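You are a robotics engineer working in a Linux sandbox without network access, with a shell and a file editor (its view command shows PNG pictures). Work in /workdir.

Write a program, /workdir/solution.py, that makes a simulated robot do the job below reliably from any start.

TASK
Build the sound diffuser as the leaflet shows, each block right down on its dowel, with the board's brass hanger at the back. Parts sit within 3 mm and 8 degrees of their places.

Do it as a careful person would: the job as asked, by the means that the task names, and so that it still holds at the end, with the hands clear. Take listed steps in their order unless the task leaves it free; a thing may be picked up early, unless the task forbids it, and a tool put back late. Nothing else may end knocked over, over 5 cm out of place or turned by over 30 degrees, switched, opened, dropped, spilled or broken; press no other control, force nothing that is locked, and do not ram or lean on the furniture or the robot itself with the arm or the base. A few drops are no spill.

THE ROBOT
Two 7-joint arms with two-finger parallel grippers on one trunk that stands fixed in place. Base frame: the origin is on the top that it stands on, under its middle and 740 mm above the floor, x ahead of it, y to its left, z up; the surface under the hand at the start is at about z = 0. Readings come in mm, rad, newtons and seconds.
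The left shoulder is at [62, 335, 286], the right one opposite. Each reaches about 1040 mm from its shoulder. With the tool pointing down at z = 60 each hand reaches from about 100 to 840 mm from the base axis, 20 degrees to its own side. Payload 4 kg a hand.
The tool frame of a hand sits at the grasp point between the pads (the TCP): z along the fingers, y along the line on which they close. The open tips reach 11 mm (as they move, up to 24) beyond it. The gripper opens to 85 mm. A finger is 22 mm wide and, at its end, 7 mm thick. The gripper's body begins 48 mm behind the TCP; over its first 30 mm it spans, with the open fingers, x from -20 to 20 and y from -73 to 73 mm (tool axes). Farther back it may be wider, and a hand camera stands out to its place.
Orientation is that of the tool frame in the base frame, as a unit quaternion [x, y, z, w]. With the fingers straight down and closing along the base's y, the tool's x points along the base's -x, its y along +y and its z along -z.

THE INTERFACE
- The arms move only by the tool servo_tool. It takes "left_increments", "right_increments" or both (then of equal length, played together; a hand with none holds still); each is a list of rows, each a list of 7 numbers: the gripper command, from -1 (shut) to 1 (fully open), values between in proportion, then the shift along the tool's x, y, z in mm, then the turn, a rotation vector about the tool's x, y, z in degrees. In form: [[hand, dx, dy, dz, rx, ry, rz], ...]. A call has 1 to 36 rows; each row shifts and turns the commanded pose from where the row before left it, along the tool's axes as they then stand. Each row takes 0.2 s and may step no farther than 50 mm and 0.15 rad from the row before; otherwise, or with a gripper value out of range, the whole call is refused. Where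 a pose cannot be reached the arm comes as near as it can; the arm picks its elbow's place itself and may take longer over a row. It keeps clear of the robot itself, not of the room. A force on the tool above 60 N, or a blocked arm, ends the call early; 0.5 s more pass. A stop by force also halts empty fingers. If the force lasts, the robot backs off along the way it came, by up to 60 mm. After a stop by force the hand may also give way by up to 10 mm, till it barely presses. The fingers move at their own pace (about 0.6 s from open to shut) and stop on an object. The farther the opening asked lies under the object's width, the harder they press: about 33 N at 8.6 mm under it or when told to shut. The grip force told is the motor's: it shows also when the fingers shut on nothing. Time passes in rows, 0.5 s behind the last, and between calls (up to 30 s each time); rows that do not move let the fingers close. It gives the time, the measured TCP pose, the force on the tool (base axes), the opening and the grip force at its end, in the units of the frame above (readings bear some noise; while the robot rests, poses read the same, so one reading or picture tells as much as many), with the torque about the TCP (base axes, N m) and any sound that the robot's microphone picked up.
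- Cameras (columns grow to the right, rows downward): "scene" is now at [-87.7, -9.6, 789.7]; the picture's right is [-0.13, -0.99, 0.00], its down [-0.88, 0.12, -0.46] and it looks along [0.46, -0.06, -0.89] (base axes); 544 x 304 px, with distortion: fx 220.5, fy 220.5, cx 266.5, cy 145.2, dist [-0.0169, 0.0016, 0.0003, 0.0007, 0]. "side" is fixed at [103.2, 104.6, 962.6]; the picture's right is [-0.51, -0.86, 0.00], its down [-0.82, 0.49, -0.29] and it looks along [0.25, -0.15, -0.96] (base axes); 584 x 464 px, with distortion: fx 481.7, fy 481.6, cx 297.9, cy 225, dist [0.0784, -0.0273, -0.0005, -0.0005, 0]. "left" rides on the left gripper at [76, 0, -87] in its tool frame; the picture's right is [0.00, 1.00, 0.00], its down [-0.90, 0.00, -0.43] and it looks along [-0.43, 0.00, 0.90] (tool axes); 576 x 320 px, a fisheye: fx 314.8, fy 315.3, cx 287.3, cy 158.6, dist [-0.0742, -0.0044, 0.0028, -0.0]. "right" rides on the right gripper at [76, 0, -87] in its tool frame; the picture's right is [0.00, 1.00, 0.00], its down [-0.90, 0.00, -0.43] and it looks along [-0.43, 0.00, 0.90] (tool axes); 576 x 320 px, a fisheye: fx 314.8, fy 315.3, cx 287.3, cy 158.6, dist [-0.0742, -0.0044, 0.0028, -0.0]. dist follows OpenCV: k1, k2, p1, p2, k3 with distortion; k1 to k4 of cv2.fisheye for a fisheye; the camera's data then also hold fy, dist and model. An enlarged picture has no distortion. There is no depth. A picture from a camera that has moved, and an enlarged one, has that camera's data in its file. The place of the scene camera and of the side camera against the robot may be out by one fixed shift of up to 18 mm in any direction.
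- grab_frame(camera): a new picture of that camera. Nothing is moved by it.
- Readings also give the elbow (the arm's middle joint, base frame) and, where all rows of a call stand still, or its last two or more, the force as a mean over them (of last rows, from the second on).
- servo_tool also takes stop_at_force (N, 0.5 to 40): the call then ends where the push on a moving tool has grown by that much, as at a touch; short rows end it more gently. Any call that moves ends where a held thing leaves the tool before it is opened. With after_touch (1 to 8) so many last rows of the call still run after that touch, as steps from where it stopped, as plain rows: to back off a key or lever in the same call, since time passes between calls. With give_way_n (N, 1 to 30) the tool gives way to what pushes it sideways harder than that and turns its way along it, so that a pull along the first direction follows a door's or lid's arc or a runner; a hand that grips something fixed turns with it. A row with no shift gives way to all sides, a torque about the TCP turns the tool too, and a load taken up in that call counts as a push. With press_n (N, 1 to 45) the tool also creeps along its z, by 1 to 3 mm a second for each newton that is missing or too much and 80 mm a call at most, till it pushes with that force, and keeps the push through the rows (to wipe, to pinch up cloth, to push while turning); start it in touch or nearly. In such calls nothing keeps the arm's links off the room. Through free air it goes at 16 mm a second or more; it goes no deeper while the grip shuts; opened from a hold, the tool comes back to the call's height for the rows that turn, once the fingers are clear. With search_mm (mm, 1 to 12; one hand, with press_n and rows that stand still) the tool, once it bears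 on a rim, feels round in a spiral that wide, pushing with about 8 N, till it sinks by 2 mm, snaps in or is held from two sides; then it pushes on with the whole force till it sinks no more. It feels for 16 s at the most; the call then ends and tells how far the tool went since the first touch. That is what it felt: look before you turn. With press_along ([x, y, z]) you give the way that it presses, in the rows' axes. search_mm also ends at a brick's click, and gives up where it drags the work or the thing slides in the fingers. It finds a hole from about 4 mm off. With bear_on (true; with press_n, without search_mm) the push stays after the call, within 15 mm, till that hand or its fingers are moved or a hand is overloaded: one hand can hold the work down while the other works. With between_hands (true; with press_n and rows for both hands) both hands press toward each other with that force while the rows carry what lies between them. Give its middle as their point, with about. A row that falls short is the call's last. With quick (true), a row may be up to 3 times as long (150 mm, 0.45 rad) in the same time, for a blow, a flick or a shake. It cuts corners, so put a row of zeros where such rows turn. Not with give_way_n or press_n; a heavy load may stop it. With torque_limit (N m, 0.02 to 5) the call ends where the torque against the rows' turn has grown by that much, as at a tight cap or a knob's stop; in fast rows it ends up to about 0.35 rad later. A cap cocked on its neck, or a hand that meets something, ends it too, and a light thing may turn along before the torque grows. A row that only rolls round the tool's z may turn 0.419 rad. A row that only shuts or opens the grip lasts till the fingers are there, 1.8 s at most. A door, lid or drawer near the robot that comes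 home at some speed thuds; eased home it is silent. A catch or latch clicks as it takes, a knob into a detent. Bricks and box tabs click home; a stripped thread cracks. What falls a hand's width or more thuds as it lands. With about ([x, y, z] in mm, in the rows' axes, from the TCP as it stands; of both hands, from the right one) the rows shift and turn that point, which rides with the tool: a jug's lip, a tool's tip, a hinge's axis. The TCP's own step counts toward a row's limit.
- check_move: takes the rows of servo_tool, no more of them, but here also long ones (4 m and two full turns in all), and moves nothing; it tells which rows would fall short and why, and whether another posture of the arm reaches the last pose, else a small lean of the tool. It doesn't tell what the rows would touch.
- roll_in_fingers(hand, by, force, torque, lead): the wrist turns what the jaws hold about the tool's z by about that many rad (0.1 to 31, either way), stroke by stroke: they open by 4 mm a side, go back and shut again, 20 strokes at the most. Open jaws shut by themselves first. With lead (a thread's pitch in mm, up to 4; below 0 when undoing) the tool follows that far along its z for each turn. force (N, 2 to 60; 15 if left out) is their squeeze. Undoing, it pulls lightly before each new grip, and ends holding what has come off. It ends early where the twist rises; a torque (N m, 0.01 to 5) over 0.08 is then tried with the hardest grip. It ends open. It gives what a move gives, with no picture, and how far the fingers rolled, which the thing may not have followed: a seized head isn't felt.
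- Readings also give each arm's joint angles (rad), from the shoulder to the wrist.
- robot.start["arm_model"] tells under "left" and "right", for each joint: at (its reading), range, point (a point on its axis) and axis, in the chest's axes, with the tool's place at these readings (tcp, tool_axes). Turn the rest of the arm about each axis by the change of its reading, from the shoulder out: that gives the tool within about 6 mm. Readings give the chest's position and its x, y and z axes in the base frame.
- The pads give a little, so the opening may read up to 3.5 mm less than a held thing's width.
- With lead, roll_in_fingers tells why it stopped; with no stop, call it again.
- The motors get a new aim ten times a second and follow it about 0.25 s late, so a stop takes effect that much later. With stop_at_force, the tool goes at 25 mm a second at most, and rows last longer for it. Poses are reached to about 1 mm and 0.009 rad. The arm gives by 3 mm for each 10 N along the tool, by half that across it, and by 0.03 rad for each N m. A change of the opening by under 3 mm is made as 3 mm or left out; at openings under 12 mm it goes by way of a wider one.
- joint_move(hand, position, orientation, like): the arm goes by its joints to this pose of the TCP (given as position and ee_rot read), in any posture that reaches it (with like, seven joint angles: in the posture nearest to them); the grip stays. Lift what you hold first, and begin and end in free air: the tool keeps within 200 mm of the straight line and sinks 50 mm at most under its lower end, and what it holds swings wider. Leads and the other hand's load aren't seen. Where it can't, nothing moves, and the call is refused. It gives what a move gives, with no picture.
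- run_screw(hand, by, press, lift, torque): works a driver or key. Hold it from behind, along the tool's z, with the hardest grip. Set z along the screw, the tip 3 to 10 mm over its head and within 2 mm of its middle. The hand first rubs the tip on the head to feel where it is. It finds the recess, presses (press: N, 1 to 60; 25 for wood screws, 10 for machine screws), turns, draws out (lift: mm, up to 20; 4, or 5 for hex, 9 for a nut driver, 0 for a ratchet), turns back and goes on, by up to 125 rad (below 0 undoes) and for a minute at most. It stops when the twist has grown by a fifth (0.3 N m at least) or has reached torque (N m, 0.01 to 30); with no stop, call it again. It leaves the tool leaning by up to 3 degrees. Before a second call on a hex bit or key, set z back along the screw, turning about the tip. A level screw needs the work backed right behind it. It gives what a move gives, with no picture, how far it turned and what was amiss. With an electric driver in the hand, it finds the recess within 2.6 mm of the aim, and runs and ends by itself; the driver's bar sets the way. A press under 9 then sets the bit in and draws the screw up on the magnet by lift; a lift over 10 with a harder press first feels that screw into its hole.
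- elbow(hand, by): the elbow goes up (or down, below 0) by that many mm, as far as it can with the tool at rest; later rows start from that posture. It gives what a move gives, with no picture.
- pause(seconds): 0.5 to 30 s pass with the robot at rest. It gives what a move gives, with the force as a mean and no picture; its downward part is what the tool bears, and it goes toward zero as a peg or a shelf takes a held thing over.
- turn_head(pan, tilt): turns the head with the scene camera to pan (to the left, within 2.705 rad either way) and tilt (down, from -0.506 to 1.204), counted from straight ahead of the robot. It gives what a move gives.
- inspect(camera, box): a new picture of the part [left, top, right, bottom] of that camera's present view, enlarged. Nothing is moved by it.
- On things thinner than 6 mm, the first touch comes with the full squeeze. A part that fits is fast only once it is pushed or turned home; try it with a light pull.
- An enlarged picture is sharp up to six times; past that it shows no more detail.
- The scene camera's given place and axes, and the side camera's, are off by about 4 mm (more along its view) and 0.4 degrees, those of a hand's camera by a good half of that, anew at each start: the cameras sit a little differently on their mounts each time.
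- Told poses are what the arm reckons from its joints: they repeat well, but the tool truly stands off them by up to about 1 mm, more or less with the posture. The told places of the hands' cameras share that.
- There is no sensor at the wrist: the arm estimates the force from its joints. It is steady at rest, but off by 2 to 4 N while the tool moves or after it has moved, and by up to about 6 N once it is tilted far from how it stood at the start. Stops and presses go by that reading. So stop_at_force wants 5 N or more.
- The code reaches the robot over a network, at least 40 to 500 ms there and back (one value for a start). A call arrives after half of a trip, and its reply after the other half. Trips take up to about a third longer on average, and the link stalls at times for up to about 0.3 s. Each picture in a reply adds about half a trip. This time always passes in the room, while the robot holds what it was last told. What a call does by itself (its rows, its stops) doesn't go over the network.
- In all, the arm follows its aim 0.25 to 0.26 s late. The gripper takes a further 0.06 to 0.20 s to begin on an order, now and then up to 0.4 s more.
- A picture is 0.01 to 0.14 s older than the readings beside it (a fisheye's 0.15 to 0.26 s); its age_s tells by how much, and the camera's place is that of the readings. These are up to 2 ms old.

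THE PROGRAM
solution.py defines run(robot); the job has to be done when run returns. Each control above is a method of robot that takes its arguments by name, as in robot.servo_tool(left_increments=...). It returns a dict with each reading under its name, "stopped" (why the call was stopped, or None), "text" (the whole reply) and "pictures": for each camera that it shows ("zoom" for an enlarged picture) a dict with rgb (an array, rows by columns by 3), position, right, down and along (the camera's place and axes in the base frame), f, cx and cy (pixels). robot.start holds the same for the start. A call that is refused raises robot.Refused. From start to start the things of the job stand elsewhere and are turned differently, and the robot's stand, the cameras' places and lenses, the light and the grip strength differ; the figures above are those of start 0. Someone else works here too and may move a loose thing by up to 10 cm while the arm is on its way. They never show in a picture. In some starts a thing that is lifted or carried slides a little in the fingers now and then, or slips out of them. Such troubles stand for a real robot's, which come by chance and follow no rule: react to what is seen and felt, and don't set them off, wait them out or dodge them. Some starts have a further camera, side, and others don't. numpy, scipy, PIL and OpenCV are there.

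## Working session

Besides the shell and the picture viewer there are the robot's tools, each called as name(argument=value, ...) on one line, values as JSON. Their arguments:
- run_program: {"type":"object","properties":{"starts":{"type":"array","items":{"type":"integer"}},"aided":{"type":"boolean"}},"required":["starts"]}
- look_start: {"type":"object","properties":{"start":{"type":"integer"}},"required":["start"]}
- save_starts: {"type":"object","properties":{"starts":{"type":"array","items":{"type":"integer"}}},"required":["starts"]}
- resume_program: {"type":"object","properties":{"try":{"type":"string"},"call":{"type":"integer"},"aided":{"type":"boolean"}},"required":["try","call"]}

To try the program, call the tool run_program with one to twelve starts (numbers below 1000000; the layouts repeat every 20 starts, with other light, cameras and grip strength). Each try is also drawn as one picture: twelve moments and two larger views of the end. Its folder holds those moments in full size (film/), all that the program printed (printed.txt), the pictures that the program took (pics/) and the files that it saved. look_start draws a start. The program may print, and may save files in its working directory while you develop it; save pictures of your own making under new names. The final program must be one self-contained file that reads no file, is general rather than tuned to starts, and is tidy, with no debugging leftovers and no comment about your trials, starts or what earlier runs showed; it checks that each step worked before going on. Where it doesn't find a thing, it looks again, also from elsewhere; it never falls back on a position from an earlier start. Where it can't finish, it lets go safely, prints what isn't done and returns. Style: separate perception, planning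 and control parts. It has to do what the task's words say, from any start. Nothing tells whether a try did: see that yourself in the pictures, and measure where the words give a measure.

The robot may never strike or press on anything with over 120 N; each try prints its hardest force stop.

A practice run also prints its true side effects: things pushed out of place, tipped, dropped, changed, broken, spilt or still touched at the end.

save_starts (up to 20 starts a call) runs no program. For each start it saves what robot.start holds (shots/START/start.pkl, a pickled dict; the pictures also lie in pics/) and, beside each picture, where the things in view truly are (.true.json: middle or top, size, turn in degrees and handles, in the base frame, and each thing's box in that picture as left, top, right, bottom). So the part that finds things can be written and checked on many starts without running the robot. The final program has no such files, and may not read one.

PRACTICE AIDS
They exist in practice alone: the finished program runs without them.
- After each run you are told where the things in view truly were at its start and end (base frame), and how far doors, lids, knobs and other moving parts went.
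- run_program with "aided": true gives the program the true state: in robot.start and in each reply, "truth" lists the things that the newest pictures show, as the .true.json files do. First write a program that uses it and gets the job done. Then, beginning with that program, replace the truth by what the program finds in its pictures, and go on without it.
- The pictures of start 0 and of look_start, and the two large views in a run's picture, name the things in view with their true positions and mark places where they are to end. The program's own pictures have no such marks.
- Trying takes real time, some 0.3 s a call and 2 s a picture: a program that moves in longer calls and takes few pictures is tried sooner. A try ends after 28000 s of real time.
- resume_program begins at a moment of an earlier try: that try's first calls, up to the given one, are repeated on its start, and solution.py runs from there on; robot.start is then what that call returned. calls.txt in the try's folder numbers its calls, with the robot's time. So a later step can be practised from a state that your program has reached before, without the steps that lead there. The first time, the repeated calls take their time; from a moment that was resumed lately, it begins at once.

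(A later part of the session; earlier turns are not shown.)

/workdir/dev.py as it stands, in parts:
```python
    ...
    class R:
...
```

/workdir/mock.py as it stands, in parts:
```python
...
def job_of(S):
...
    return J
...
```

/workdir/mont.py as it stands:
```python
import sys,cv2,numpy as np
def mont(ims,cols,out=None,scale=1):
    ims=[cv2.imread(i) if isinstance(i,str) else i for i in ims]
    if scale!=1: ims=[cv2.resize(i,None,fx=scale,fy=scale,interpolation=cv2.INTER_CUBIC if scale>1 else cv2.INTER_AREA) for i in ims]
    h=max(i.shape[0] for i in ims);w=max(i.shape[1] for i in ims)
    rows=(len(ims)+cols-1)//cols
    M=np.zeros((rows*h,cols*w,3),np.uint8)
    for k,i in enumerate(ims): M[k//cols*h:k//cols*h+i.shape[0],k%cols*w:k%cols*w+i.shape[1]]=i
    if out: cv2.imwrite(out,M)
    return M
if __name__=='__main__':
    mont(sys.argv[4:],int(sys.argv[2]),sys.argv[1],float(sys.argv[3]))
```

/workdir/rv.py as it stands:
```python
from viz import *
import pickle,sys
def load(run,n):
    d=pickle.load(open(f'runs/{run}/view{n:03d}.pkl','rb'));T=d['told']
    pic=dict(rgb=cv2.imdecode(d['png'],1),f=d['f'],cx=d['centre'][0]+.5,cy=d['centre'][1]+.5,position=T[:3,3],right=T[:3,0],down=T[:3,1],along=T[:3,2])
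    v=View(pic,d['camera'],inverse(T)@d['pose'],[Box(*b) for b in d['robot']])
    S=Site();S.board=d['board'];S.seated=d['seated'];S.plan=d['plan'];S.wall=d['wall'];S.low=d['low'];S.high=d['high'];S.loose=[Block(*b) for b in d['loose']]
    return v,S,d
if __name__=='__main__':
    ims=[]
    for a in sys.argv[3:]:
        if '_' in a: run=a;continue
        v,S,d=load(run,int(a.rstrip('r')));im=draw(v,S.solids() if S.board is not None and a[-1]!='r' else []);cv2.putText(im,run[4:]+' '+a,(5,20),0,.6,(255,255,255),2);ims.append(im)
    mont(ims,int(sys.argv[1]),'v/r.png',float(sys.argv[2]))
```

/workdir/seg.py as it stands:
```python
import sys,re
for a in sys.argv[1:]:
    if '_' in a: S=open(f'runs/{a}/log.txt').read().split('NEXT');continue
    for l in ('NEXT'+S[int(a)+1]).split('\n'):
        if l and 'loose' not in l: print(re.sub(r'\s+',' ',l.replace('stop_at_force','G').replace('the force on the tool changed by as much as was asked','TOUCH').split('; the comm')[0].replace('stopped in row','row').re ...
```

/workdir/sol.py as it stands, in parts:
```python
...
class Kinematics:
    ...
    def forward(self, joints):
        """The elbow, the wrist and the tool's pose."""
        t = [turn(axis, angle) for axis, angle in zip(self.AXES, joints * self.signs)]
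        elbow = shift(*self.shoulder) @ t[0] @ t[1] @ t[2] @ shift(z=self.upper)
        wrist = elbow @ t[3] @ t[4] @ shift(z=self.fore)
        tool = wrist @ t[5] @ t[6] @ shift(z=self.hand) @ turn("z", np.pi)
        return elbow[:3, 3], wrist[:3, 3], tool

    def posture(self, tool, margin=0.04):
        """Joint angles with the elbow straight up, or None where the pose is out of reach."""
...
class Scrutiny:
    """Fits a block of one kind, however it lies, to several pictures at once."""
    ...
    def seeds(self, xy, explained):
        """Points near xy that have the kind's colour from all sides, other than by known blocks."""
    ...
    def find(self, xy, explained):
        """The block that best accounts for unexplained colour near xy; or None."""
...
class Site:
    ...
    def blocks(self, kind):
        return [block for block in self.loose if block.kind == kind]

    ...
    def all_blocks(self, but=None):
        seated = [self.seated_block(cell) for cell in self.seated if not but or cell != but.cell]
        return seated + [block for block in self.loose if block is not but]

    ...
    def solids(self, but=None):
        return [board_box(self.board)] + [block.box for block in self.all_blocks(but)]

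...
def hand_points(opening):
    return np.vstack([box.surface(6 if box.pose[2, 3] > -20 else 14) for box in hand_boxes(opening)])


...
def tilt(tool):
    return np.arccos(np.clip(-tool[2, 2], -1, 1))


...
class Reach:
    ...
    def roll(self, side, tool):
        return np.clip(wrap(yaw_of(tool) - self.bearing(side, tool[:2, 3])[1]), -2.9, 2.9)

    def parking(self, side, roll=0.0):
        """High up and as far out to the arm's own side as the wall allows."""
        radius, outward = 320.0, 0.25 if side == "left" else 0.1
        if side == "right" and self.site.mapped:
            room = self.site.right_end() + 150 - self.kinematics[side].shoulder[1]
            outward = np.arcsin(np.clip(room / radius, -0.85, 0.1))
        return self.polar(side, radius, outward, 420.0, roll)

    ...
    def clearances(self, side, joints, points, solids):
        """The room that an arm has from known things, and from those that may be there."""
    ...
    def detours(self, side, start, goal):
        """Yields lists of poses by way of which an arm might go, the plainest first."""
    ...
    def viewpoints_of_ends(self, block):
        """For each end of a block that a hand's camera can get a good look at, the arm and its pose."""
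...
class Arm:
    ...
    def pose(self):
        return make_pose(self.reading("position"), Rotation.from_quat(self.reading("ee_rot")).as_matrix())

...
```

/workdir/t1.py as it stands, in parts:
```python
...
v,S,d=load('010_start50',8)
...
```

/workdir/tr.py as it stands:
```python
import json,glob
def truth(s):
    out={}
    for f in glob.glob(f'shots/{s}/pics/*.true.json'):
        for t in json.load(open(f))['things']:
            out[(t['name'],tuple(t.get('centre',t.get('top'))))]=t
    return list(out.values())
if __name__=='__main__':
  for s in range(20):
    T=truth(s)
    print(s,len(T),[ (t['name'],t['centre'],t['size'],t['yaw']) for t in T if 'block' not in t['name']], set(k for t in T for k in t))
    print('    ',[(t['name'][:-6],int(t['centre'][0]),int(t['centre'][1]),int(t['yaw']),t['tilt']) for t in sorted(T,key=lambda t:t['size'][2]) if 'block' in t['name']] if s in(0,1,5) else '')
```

View /workdir/v/r.png

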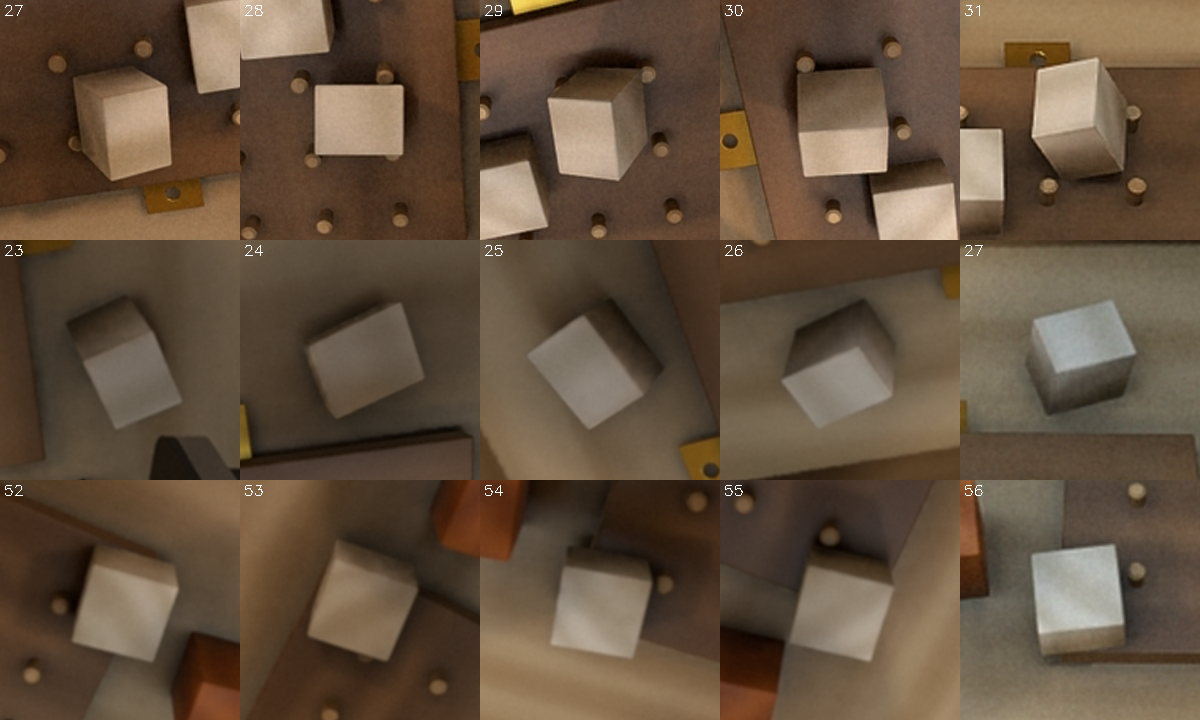

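```bash
cd /workdir && cat viz.py && cat > t_stray.py <<'E'
from rv import *
import time
cases=[('013_start85',range(27,32),(445,-60),(434,-73,42)),('013_start85',range(52,57),(398,-62),(434,-73,42)),('013_start99',range(23,28),(330,-85),(418,-146,19)),('013_start99',range(52,57),(211,27),(212,28,33))]
ims=[]
for run,ns,xy,tr in cases:
    L=[load(run,n) for n in ns];V=[l[0] for l in L];S=L[-1][1]
    known=[b.box for b in S.all_blocks() if b.kind=='cream']
    print([(b.pose[:3,3].round(),round(b.match,2)) for b in S.blocks('cream')])
    sc=Scrutiny(V,'cream',S.solids());t=time.time()
    print(run,tr,sc.seeds(np.array(xy),known));b=sc.find(np.array(xy),known);print('  ',b and (b.pose[:3,3].round(),b.match),time.time()-t)
    for v in V[:2]+V[4:]: ims+=[v.rgb[...,::-1].astype(np.uint8),cv2.cvtColor((v.colour['cream']*255).astype(np.uint8),8)]
mont([cv2.resize(i,(300,270)) for i in ims],6,'v/r.png',1)
E
python t_stray.py
```

```text
from sol import *
from mont import mont
np.set_printoptions(precision=2,suppress=True,linewidth=200)
NM={'shortest block':'cream','short block':'orange','tall block':'teal','tallest block':'black'}
def draw(view,boxes,im=None,col=(0,255,0),sc=1):
    if im is None: im=cv2.resize(view.rgb[:,:,::-1].astype(np.uint8),None,fx=sc,fy=sc)
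    for b in boxes:
        if apply(inverse(view.pose),b.corners())[:,2].min()<5: continue
        uv=((view.project(b.corners())+.5)*sc-.5)*16;e=apply(inverse(b.pose),view.eye)
        for i in range(8):
            for k,bit in enumerate((4,2,1)):
                if not i&bit and any(CORNER_SIGNS[i,a]*e[a]>b.half[a] for a in range(3) if a!=k): cv2.line(im,tuple(uv[i].astype(int)),tuple(uv[i|bit].astype(int)),col,1,cv2.LINE_AA,4)
    return im
[(array([ 227., -303.,   15.]), np.float64(0.72)), (array([250., 183.,  15.]), np.float64(0.67)), (array([ 199., -398.,   15.]), np.float64(0.62))]
013_start85 (434, -73, 42) [array([613., 108.,  31.]), array([557.,  24.,  87.]), array([ 557., -130.,   94.])]
   None 4.160768508911133
[(array([ 227., -303.,   15.]), np.float64(0.72)), (array([250., 182.,  15.]), np.float64(0.68)), (array([ 199., -396.,   15.]), np.float64(0.68))]
013_start85 (434, -73, 42) [array([566., -20.,  73.]), array([ 566., -125.,   66.]), array([566., -69.,  59.])]
   None 4.627939701080322
[(array([105., -43.,  15.]), np.float64(0.76)), (array([ 193., -360.,   15.]), np.float64(0.67)), (array([124., 104.,  15.]), np.float64(0.72)), (array([ 145., -294.,   15.]), np.float64(0.7)), (array([ 423., -146.,   15.]), np.float64(0.54))]
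013_start99 (418, -146, 19) [array([498., -57.,  80.]), array([ 498., -113.,   94.]), array([498.,  -8.,  80.])]
   None 4.548494815826416
[(array([105., -43.,  15.]), np.float64(0.76)), (array([ 193., -360.,   15.]), np.float64(0.67)), (array([ 145., -294.,   15.]), np.float64(0.7)), (array([ 419., -145.,   19.]), np.float64(0.62)), (array([ 537., -244.,   15.]), np.float64(0.48))]
013_start99 (212, 28, 33) [array([211.,  27.,  45.]), array([379., -92.,  80.]), array([106., -43.,  45.])]
   (array([212.,  29.,  35.]), np.float64(0.7765953587400899)) 4.298877239227295
```

View /workdir/v/r.png

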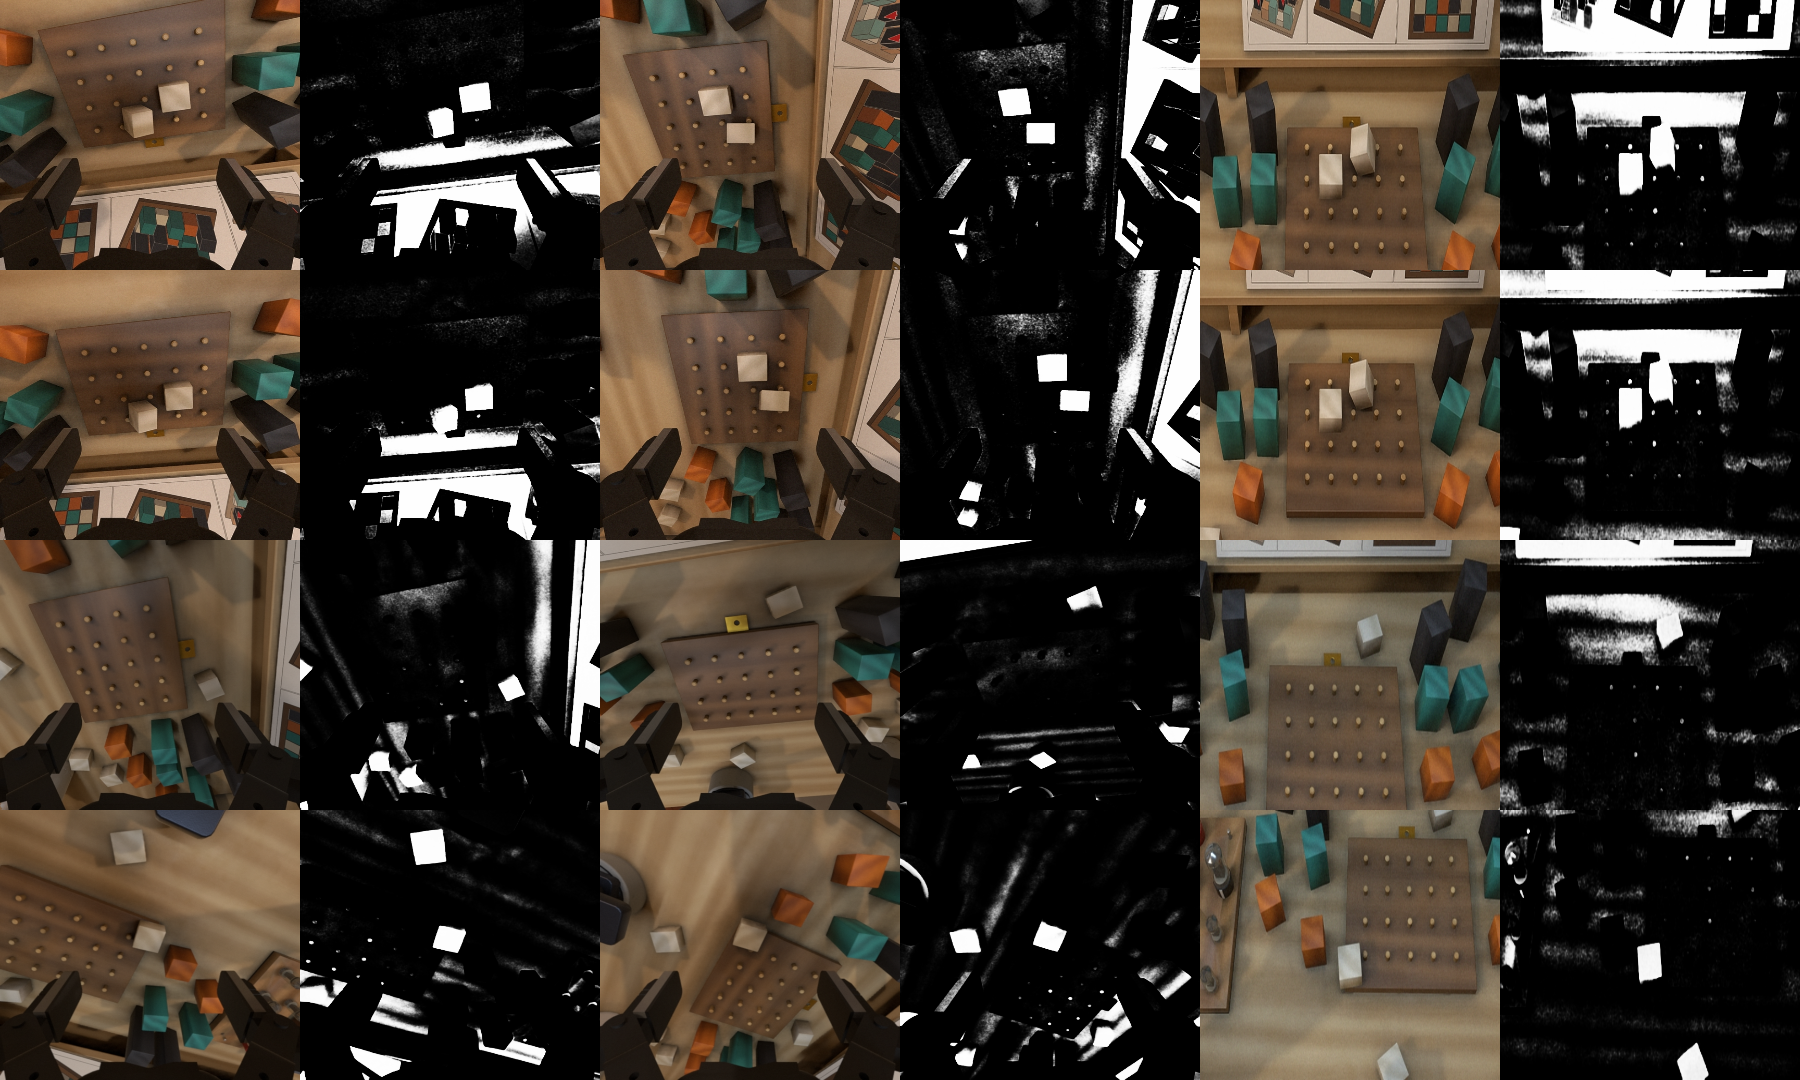

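```bash
cd /workdir && cat mock.py; grep -h REFUSED runs/013*/log.txt; grep -h JOINTS runs/013*/log.txt | sed 's/.*JOINTS//' | python -c "
import sys,re,numpy as np
for l in sys.stdin:
    a=[np.array(eval(x)) for x in re.findall(r'\[.*?\]',l)]
    if np.abs(a[0]-a[1]).max()>.3: print(l.strip()[:220])
"; grep -c JOINTS runs/013*/log.txt; grep -B4 -A2 'no free way' runs/013_start{81,82,84,88,90,96}/log.txt | cut -c1-200
```

```text
import os;os.environ['OMP_NUM_THREADS']=os.environ['OPENBLAS_NUM_THREADS']='1'
from viz import *
from tr import truth
import pickle,time,sys,copy
d0=pickle.load(open('shots/0/start.pkl','rb'))
PLAN=dict(zip(CELLS,[{'o':'orange','b':'black','c':'cream','t':'teal'}[c] for c in 'obctotcbobctobcbotct']))
class FakeArm:
    def __init__(s,side): s.side=side;s.kinematics=Kinematics(d0['arm_model'][side],d0['chest position']);s.parked=True;s.load=None;s.opening=47
def job_of(S):
    J=Job.__new__(Job);J.site=S;J.arms={h:FakeArm(h) for h in OTHER};J.reach=Reach(S,J.arms);J.planner=Planner(S,J.reach)
    for h,a in J.arms.items(): a.joints=a.kinematics.posture(J.reach.parking(h))
    return J
LAY=pickle.load(open('layouts.pkl','rb'))
def site_of(s):
    d=LAY[s];S=Site();S.plan=PLAN;S.board=d['board'];S.loose=[Block(*b) for b in d['loose']];S.low=d['low'];S.high=d['high'];S.wall=d['wall'] or S.board[1,3]-435;S.rack=S.high[1]+5
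    return S
def tag(t): return '%s%s%.0f%s%s'%(t.block.kind[0],t.side[0].upper(),t.cost,'^%.0f'%np.degrees(tilt(t.block.pose@t.grasp)) if tilt(t.block.pose@t.grasp)>.02 else '','' if t.cell else 'T' if t.goal[2,2]>.9 else 'Y')
def do(J,t):
    S=J.site
    S.seated.pop(t.block.cell) if t.block.cell else S.loose.remove(t.block)
    a=J.arms[t.side];o=J.arms[OTHER[t.side]];a.parked=False;o.parked=True;o.joints=o.kinematics.posture(J.reach.parking(o.side))
    a.joints=a.kinematics.posture((S.board if t.cell else np.eye(4))@t.goal@t.grasp)
    if t.cell: S.note_seated(t.cell)
    else: S.loose.append(Block(t.block.kind,t.goal))
   REFUSED right [0.72, 0.32, -0.02, 2.2, -0.8, 0.77, -0.98] [0.83, 0.92, -0.0, 1.5, -0.7, 1.58, 2.63] [-0.16, 0.01, 0.1, 1.48, -0.0, 1.65, -2.3]
   REFUSED right [0.25, 0.45, -0.02, 2.29, -0.79, 1.02, -0.42] [0.87, 0.84, -0.0, 1.32, -0.57, 1.56, 2.45] [-0.1, 0.01, 0.16, 1.48, -0.0, 1.65, 2.31]
   REFUSED right [0.19, 0.43, -0.02, 2.34, -0.74, 1.03, -0.36] [0.81, 0.75, -0.0, 1.62, -0.55, 1.4, 2.6] [-0.02, 0.01, 0.24, 1.48, -0.0, 1.65, -2.28]
   REFUSED left [0.99, 0.54, -0.05, 1.96, 1.41, -0.35, -0.98] [1.09, 0.76, 0.0, 1.4, -0.94, 0.42, -1.89] [-0.03, 0.01, 0.09, 1.49, -0.0, 1.64, -1.43]
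   REFUSED left [0.96, 0.96, -0.01, 0.92, -0.54, 1.21, -1.57] [1.36, 0.72, 0.0, 1.76, -1.06, -0.57, 0.67] [-0.07, 0.02, 0.05, 1.48, 0.0, 1.65, -2.29]
   REFUSED left [0.35, 0.19, -0.06, 1.67, 0.01, 1.28, 2.75] [1.4, 0.68, 0.0, 1.85, -1.03, -0.62, -2.54] [0.12, 0.02, 0.09, 1.48, -0.0, 1.65, 1.47]
[-0.23, 0.0, 0.4, 1.49, -0.0, 1.65, 1.02] [-0.62, 0.02, -0.0, 1.48, 0.0, 1.64, 1.01] [0.14, 0.02, 0.05, 1.48, 0.0, 1.65, 1.01]
[-0.24, -0.0, 0.4, 1.44, -0.0, 1.7, -1.39] [-0.63, 0.01, -0.0, 1.42, 0.0, 1.71, -1.4] [-0.23, 0.0, 0.4, 1.49, -0.0, 1.65, 1.02]
[-0.75, 0.19, 0.08, 2.19, -0.02, 0.77, 0.18] [-0.78, 0.18, -0.0, 2.2, -0.0, 0.76, -0.79] [-0.87, 0.2, -0.01, 2.17, 0.01, 0.77, 1.57] stopped (right hand): the held thing left the tool; the commanded pose is now the measu
[0.34, 0.01, 0.32, 1.49, -0.0, 1.64, -1.91] [0.03, 0.02, -0.0, 1.48, -0.0, 1.64, -1.93] [1.37, 0.18, -0.03, 2.23, 0.28, 0.9, -2.38]
[0.08, 0.32, 0.03, 1.67, -0.0, 1.15, -2.66] [0.63, 0.23, -0.0, 1.8, -0.0, 1.11, -2.2] [-0.01, 0.33, 0.05, 1.65, -0.02, 1.16, -2.72] stopped (right hand): the held thing left the tool; the commanded pose is now the measur
[-0.57, 0.01, 0.46, 1.49, -0.01, 1.65, 1.01] [-1.02, 0.02, -0.0, 1.48, 0.0, 1.64, 1.0] [-0.0, 0.02, -0.1, 1.48, -0.0, 1.65, 1.0]
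[-0.71, 0.01, 0.32, 1.49, -0.01, 1.64, -0.09] [-1.02, 0.02, -0.0, 1.48, 0.0, 1.64, -0.1] [0.74, 0.13, -0.01, 2.14, -0.0, 0.87, -0.09]
[-0.62, 0.0, 0.41, 1.5, -0.0, 1.64, 2.32] [-1.02, 0.02, -0.0, 1.48, -0.0, 1.64, 2.3] [0.5, 0.11, -0.07, 2.09, 0.01, 0.94, 2.3]
[-0.63, 0.01, 0.4, 1.49, -0.0, 1.65, -2.28] [-1.02, 0.02, -0.0, 1.48, -0.0, 1.64, -2.3] [-0.06, 0.1, 0.07, 2.1, -0.01, 0.94, -2.28]
[-0.7, 0.01, 0.32, 1.49, -0.0, 1.65, 2.3] [-1.02, 0.02, -0.0, 1.48, -0.0, 1.64, 2.29] [0.48, 0.2, -0.07, 1.98, 0.02, 0.96, 2.28]
[-0.62, 0.0, 0.4, 1.49, -0.0, 1.64, 2.31] [-1.02, 0.02, -0.0, 1.48, -0.0, 1.64, 2.3] [0.12, 0.11, 0.02, 2.09, -0.01, 0.95, 2.31]
[0.64, 0.0, -0.42, 2.35, 0.17, 0.84, 1.17] [1.07, -0.01, -0.0, 2.36, 0.16, 0.84, 1.17] [0.14, 0.01, 0.11, 1.48, -0.0, 1.65, 2.37]
runs/013_start81/log.txt:7
runs/013_start82/log.txt:8
runs/013_start84/log.txt:9
runs/013_start85/log.txt:4
runs/013_start88/log.txt:7
runs/013_start90/log.txt:15
runs/013_start96/log.txt:6
runs/013_start99/log.txt:3
runs/013_start81/log.txt-  #253 597s joint l [369.6 409.1 420.2] F [-1.   0.9 -0.6] w 85.1 JOINTS [-0.09, 0.01, 0.17, 1.49, -0.0, 1.64, -2.29] [-0.25, 0.02, 0.0, 1.48, 0.0, 1.64, -2.3] [1.27, 0.43, 0.
runs/013_start81/log.txt-  #254 look scene pic 79
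runs/013_start81/log.txt-    SCRUT [ 184. -132.] 5 lack [0, 0, 0, 0] seated 9 ('orange', array([ 183.6, -131.5,   19. ]), array([-100.,    1.,   -0.]), '0.67')
runs/013_start81/log.txt-    ENDS -0.03 5 [-10.   0.  -0.]
runs/013_start81/log.txt:!!! Setback the right arm has no free way
runs/013_start81/log.txt-  #255 look scene pic 80
runs/013_start81/log.txt-    board True 0.80 [368.7 -34.   -0.3]
--
runs/013_start82/log.txt-  #291 741s joint r [ 319.9 -515.8  420.2] F [-0.1  0.3 -1.6] w 85.2 
runs/013_start82/log.txt-  #292 look scene pic 92
runs/013_start82/log.txt-    SCRUT [ 293.8 -503.8] 5 lack [0, 0, 0, 0] seated 9 ('orange', array([ 271.5, -550.1,   19. ]), array([-77., -64.,   0.]), '0.69')
runs/013_start82/log.txt-    ENDS -0.28 5 [-8. -6.  0.]
runs/013_start82/log.txt:!!! Setback the right arm has no free way
runs/013_start82/log.txt-  #293 look scene pic 93
runs/013_start82/log.txt-    board True 0.76 [ 393.5 -238.6   -1.1]
--
runs/013_start82/log.txt-  #316 802s joint r [ 320.1 -516.1  419.8] F [-1.   0.3 -0.9] w 85.2 
runs/013_start82/log.txt-  #317 look scene pic 104
runs/013_start82/log.txt-    SCRUT [ 264.4 -545.1] 5 lack [0, 0, 0, 0] seated 9 ('orange', array([ 234.5, -628.3,   19. ]), array([-96., -30.,  -0.]), '0.69')
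runs/013_start82/log.txt-    ENDS -0.42 5 [-10.  -3.  -0.]
runs/013_start82/log.txt:!!! Setback the right arm has no free way
runs/013_start82/log.txt-  #318 look scene pic 105
runs/013_start82/log.txt-    board True 0.76 [ 394.  -238.6   -1. ]
--
runs/013_start96/log.txt-  #332 look scene pic 98
runs/013_start96/log.txt-    board True 0.76 [375.5 -33.1   4.7]
runs/013_start96/log.txt-    SCRUT [285.  -76.6] 5 lack [0, 0, 0, 0] seated 14 ('teal', array([201.8, -83.6,  19. ]), array([-97.,  23.,  -0.]), '0.79')
runs/013_start96/log.txt-    ENDS 0.62 5 [-10.   2.  -0.]
runs/013_start96/log.txt:!!! Setback the right arm has no free way
runs/013_start96/log.txt-  #333 look scene pic 99
runs/013_start96/log.txt-    board True 0.79 [375.7 -32.7   4.8]
```

```bash
cd /workdir && cat > t_route.py <<'E'
from mock import *
from rv import load
def dbg(R,side,goal):
    arm,K=R.arms[side],R.kinematics[side]
    pts=hand_points(round(arm.opening))[::2];sol=R.site.solids()
    room=lambda p:np.minimum(R.clearances(side,p,pts,sol),12)
    print('from',arm.joints,'to',K.posture(goal),room(arm.joints),room(K.posture(goal)))
    for d in R.detours(side,K.forward(arm.joints)[2],goal):
        P=[arm.joints]+[K.posture(p) for p in d+[goal]]
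        if any(p is None for p in P): print('  none',[p is None for p in P]);continue
        print('  ',[np.min([room(q) for q in np.linspace(a,b,20)],axis=0).round() for a,b in zip(P,P[1:])])
import glob
n=len(glob.glob('runs/013_start99/view*'))
v,S,d=load('013_start99',n);J=job_of(S);a=J.arms['left'];a.joints=a.kinematics.posture(d['tools']['left']);a.opening=56
g=J.reach.parking('left',J.reach.roll('left',d['tools']['left']));print(J.reach.roll('left',d['tools']['left']),a.kinematics.posture(g),a.kinematics.limits)
if a.kinematics.posture(g) is not None: dbg(J.reach,'left',g)
v,S,d=load('013_start96',99);J=job_of(S)
for h,a in J.arms.items(): a.joints=a.kinematics.posture(d['tools'][h]);a.opening=85
b=[b for b in S.loose if not b.standing][0]
for side,t in J.reach.viewpoints_of_ends(b): print(side,t[:3,3],tilt(t));dbg(J.reach,side,t);break
E
python t_route.py
```

```text
-1.6312587850248916 [-0.25  0.02  0.    1.48  0.    1.64  1.63] [[-3.05  3.05]
 [-2.2   2.2 ]
 [-3.05  3.05]
 [ 0.03  2.53]
 [-3.05  3.05]
 [-2.04  2.04]
 [-3.05  3.05]]
from [ 0.32  0.65  0.    2.25  1.08 -0.96  0.49] to [-0.25  0.02  0.    1.48  0.    1.64  1.63] [12. 12.] [12. 12.]
   [array([  12., -112.])]
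   [array([  12., -139.]), array([12., 12.])]
   [array([  12., -116.]), array([12., 12.])]
   [array([   9., -160.]), array([12., 12.])]
   [array([12., 12.]), array([  12., -106.]), array([12., 12.])]
   [array([  12., -108.]), array([12., 12.]), array([12., 12.])]
   [array([12., 12.]), array([ 12., -98.]), array([12., 12.]), array([12., 12.]), array([12., 12.])]
   [array([  12., -152.]), array([12., 12.])]
   [array([  12., -127.]), array([12., 12.])]
  none [False, True, False]
   [array([12., 12.]), array([ 12., -88.]), array([12., 12.])]
   [array([  12., -120.]), array([12., 12.]), array([12., 12.])]
   [array([12., 12.]), array([ 12., -83.]), array([12., 12.]), array([12., 12.]), array([12., 12.])]
  none [False, True, False]
  none [False, True, False]
  none [False, True, False]
  none [False, False, True, False]
  none [False, True, True, False]
  none [False, False, True, True, True, False]
right [ -41.88 -178.93  180.  ] 0.6257963267948965
from [ 0.04  0.02 -0.    1.48 -0.    1.64  2.36] to [ 2.89  0.24 -0.    2.32  0.45  1.11  0.42] [12. 12.] [12. 12.]
   [array([-68.,  12.])]
   [array([12., 12.]), array([-86.,  12.])]
   [array([-48.,  12.]), array([-18.,  12.])]
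   [array([12., 12.]), array([-72.,  12.])]
   [array([12., 12.]), array([-68.,  12.]), array([12., 12.])]
   [array([12., 12.]), array([12., 12.]), array([-96.,  12.])]
   [array([12., 12.]), array([12., 12.]), array([12., 12.]), array([-91.,  12.]), array([12., 12.])]
   [array([12., 12.]), array([-93.,  12.])]
   [array([-49.,  12.]), array([-20.,  12.])]
   [array([12., 12.]), array([-84.,  12.])]
   [array([12., 12.]), array([-68.,  12.]), array([12., 12.])]
   [array([12., 12.]), array([12., 12.]), array([-99.,  12.])]
   [array([12., 12.]), array([12., 12.]), array([12., 12.]), array([-91.,  12.]), array([12., 12.])]
  none [False, True, False]
  none [False, True, False]
  none [False, True, False]
  none [False, True, False, False]
  none [False, True, True, False]
  none [False, True, True, True, False, False]
```

```bash
cd /workdir && grep -h -B7 -A1 -E 'did not close|met something' runs/013_start*/log.txt | grep -v -E 'look|loose' | sed 's/  */ /g' | cut -c1-190; python seg.py 013_start90 6 7 8 9 10 11 | grep -E 'NEXT|SCRUT|ENDS|!!!|held' | cut -c1-200; grep -A22 'DROP cream' runs/013_start90/log.txt | grep -E 'SCRUT|look'
```

```text
 #38 77s joint l [213. 103.1 164.9] F [-1.4 -0.6 0.1] w 60.5 
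 #39 78s servo l [213. 103.2 164.8] F [-1.4 0. 0.7] w 56.4 
 #41 85s servo l [213.2 103.6 33.2] F [-0.7 -0.4 0.9] w 56.4 stop_at_force 
 #42 86s servo l [213.1 103.7 33.1] F [-0.7 -0.2 0.8] w 0.0 
 #43 88s servo l [213.2 103.7 33.1] F [-0.7 -0.5 0.6] w 55.9 
!!! Setback the fingers did not close on the part
 #44 90s servo l [212.9 103.9 165.5] F [-1.3 -1.2 -0.6] w 55.9 
--
 #550 1301s servo r [ 435.9 -394.9 42.3] F [1. 0.9 0.3] w 55.9 stop_at_force 
 #551 1302s servo r [ 436. -394.9 42.8] F [0.7 0.6 0.2] w 38.0 
 #552 1304s servo r [ 435.5 -394.7 182.5] F [0.2 0.3 0.7] w 38.0 
 #553 1310s joint r [ 358.1 -342.3 181.9] F [-1.3 -1.3 -0.7] w 38.0 
 held m0.87 [ 0.4 0.4 -0.8 -0. -0. 0. ]
 #555 1316s servo r [ 358.2 -341.3 59.4] F [1.5 0.3 2.1] w 38.9 stop_at_force stopped in row 7 (right hand): the force on the tool changed by as much as was asked; the commanded pose now l
!!! Setback a block met something on its way down
 #556 1318s servo r [ 358.5 -341.4 96.8] F [1.8 2.4 1.7] w 0.0 stopped in row 3 (right hand): the held thing left the tool; the commanded pose is now the measured one
--
 #53 133s joint r [ 218.4 -162.1 165.3] F [ 0. 2.5 -1. ] w 47.1 
 #54 135s servo r [ 219.3 -161. 165. ] F [-1.4 0.6 -1.3] w 55.9 
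 #56 142s servo r [ 218.8 -162.2 34.7] F [ 0.4 0. -0.8] w 55.9 stop_at_force 
 #57 143s servo r [ 218.9 -162.1 34.8] F [ 0.6 0. -0.9] w 0.0 
 #58 145s servo r [ 218.9 -162.1 34.8] F [ 0.7 -0.1 -0.9] w 55.9 
!!! Setback the fingers did not close on the part
 #59 147s servo r [ 218.9 -162. 164.7] F [-0.4 0.3 -2. ] w 55.9 
--
 #30 78s joint r [ 133.6 -607.5 164.8] F [1.4 3.1 1.8] w 85.3 
 #31 80s servo r [ 134.1 -607.8 165.1] F [1.5 3.2 1.8] w 56.0 
 #33 87s servo r [ 134.6 -606.7 33.3] F [ 0.5 -0.3 2.3] w 56.3 stop_at_force 
 #34 89s servo r [ 134.7 -606.9 33.3] F [ 0.4 -0.4 2.2] w 0.0 
 #35 90s servo r [ 134.7 -606.9 33.2] F [ 0.4 -0.2 2.3] w 56.3 
!!! Setback the fingers did not close on the part
 #36 93s servo r [ 134.4 -606.6 165.2] F [1.6 0.4 1.3] w 56.3 
NEXT ('orange', 'right', array([337.2, -79.4, 27.5]), array([ 0., 0., 10.]), array([ 208. , -636. , 27.5]), 'cost 28.7 lean 0', 56.0)
 held m0.85 [-1. -0. -0.1 -0. 0. 0. ]
NEXT ('cream', 'left', array([285.2, -61.3, 15. ]), array([ 0., 0., -10.]), array([ 184., -288., 19.]), 'cost 11.6 lean 30', 56.0)
 ENDS 1.00 1 [ 0. 0. -10.]
 held m0.90 [-1. 1.2 0.6 0. -0. -0. ]
NEXT ('orange', 'left', array([ 299.7, -149.1, 27.5]), array([ 0., 0., 10.]), array([ 316. , -108. , 27.5]), 'cost 18.3 lean 0', 56.0)
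 held m0.87 [0. 0.2 0.1 0. 0. 0. ]
NEXT ('cream', 'left', array([ 184., -288., 19.]), array([-7., -7., 0.]), array([ 208., -132., 19.]), 'cost 8.6 lean 30', 56.0)
 SCRUT [ 184. -288.] 5 lack [0, 0, 0, 0] seated 4 ('cream', array([ 232.3, -320. , 147.2]), array([-92., -5., -38.]), '0.71')
 ENDS -1.00 5 [-9. -0. -4.]
NEXT ('cream', 'right', array([ 232.3, -320. , 147.2]), array([9., 0., 4.]), array([ 208., -132., 15.]), 'cost 7.6 lean 41', 56.0)
!!! Setback the blocks do not stand where they did
 SCRUT [ 232.3 -320. ] 5 lack [0, 0, 0, 0] seated 4 ('cream', array([ 184.7, -287.8, 19. ]), array([-72., -69., -0.]), '0.72')
 ENDS 1.04 5 [-7. -7. -0.]
NEXT ('cream', 'right', array([ 184.7, -287.8, 19. ]), array([-7., -7., -0.]), array([ 208., -132., 19.]), 'cost 10.9 lean 30', 56.0)
 ENDS 0.66 1 [-7. -7. -0.]
 held m0.86 [-1.1 -0.4 -0.4 0. -0. 0. ]
  #88 look scene pic 31
  #89 look scene pic 32
  #90 look scene pic 33
  #92 look left pic 34
  #94 look left pic 35
  #96 look left pic 36
  #98 look left pic 37
  #100 look scene pic 38
    SCRUT [ 273.7 -124.9] 5 lack [0, 0, 0, 0] seated 2
```

```bash
cd /workdir && grep -B22 -A26 -E 'met something' runs/013_start81/log.txt | grep -v -E 'loose' | sed 's/  */ /g' | cut -c1-220
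```

```text
 held m0.83 [-0.5 -0.6 4.1 0. 0. -0. ]
 board True 0.74 [368. -33.7 -0.6]
 #542 1276s servo l [427.8 5.7 131.1] F [-0.7 0.6 0.8] w 38.0 stop_at_force stopped in row 6 (left hand): the force on the tool changed by as much as was asked; the commanded pose now li
 push True [ 0.2 -0. 0.3] [0. 0.2 0.4]
 #543 1277s servo l [427.9 5.7 131.1] F [-0.6 0. 0.3] w 46.7 
 #544 1278s servo l [427.5 5.7 191.6] F [-1.5 -1.8 0.6] w 46.7 
 #545 look left pic 169
 board True 0.76 [367.9 -33.9 -0.4]
NEXT ('black', 'right', array([ 400.8, -419.3, 19. ]), array([-8., -6., -0.]), array([ 328., -312., 19.]), 'cost 7.2 lean 0', 56.0)
 #546 1284s joint l [369.1 409.5 420.5] F [-0.6 0.4 0.4] w 46.7 
 #547 1294s joint r [ 435.4 -394.9 165.1] F [-0.8 1.2 3.5] w 84.9 
 #548 1295s servo r [ 435.4 -394.8 164.8] F [0.2 0.9 3. ] w 55.9 
 #549 look right pic 170
 ENDS 0.00 1 [-8. -6. -0.]
 #550 1301s servo r [ 435.9 -394.9 42.3] F [1. 0.9 0.3] w 55.9 stop_at_force 
 #551 1302s servo r [ 436. -394.9 42.8] F [0.7 0.6 0.2] w 38.0 
 #552 1304s servo r [ 435.5 -394.7 182.5] F [0.2 0.3 0.7] w 38.0 
 #553 1310s joint r [ 358.1 -342.3 181.9] F [-1.3 -1.3 -0.7] w 38.0 
 #554 look right pic 171
 held m0.87 [ 0.4 0.4 -0.8 -0. -0. 0. ]
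 #555 1316s servo r [ 358.2 -341.3 59.4] F [1.5 0.3 2.1] w 38.9 stop_at_force stopped in row 7 (right hand): the force on the tool changed by as much as was asked; the commanded pose now l
!!! Setback a block met something on its way down
 #556 1318s servo r [ 358.5 -341.4 96.8] F [1.8 2.4 1.7] w 0.0 stopped in row 3 (right hand): the held thing left the tool; the commanded pose is now the measured one
!!! Setback the right arm did not arrive (stopped in row 3 (right hand): the held thing left the tool; the commanded pose is now the measured one)
PRINT The block could not be set down: the right arm did not arrive (stopped in row 3 (right hand): the held thing left the tool; the commanded pose is now the measured one).
 #557 1319s servo r [ 358.3 -341.5 165.5] F [1.8 2.1 1.7] w 0.0 
 #558 1322s joint r [ 380. -320.8 419.9] F [-0.4 0.1 1.9] w 0.0 
 #559 look scene pic 172
 board True 0.80 [368.5 -34.6 -0.5]
 #560 look scene pic 173
 #561 look scene pic 174
 #562 1329s joint r [ 356.8 -369.4 209.6] F [-2.6 0. 1.4] w 0.0 
 #563 1331s servo r [ 357. -369.3 209.8] F [-2.7 -0.3 1.4] w 84.9 
 #564 look right pic 175
 route 3
 #565 1333s joint r [ 393.2 -147.1 300.1] F [-0.3 0.1 0.2] w 84.9 
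 #566 1338s joint r [ 393.4 -147.9 300. ] F [-0.7 1.2 2.8] w 84.9 
 #567 1341s joint r [ 381.7 -368. 209.9] F [-1.7 0.4 0.7] w 84.9 
 #568 look right pic 176
 #569 1346s joint r [ 383.9 -317.7 210.5] F [-1. 0.1 0.6] w 84.9 
 #570 look right pic 177
 #571 1352s joint r [ 359.5 -313.8 209.9] F [0.2 1.3 2.2] w 84.9 
 #572 look right pic 178
 #573 1355s joint r [ 379.8 -321.5 419.9] F [0.6 0.1 1.2] w 84.9 
 #574 look scene pic 179
 SCRUT [ 358.5 -341.4] 5 lack [0, 0, 0, 0] seated 19 ('black', array([ 317.6, -321.8, 19. ]), array([ 69., -72., 0.]), '0.76')
```

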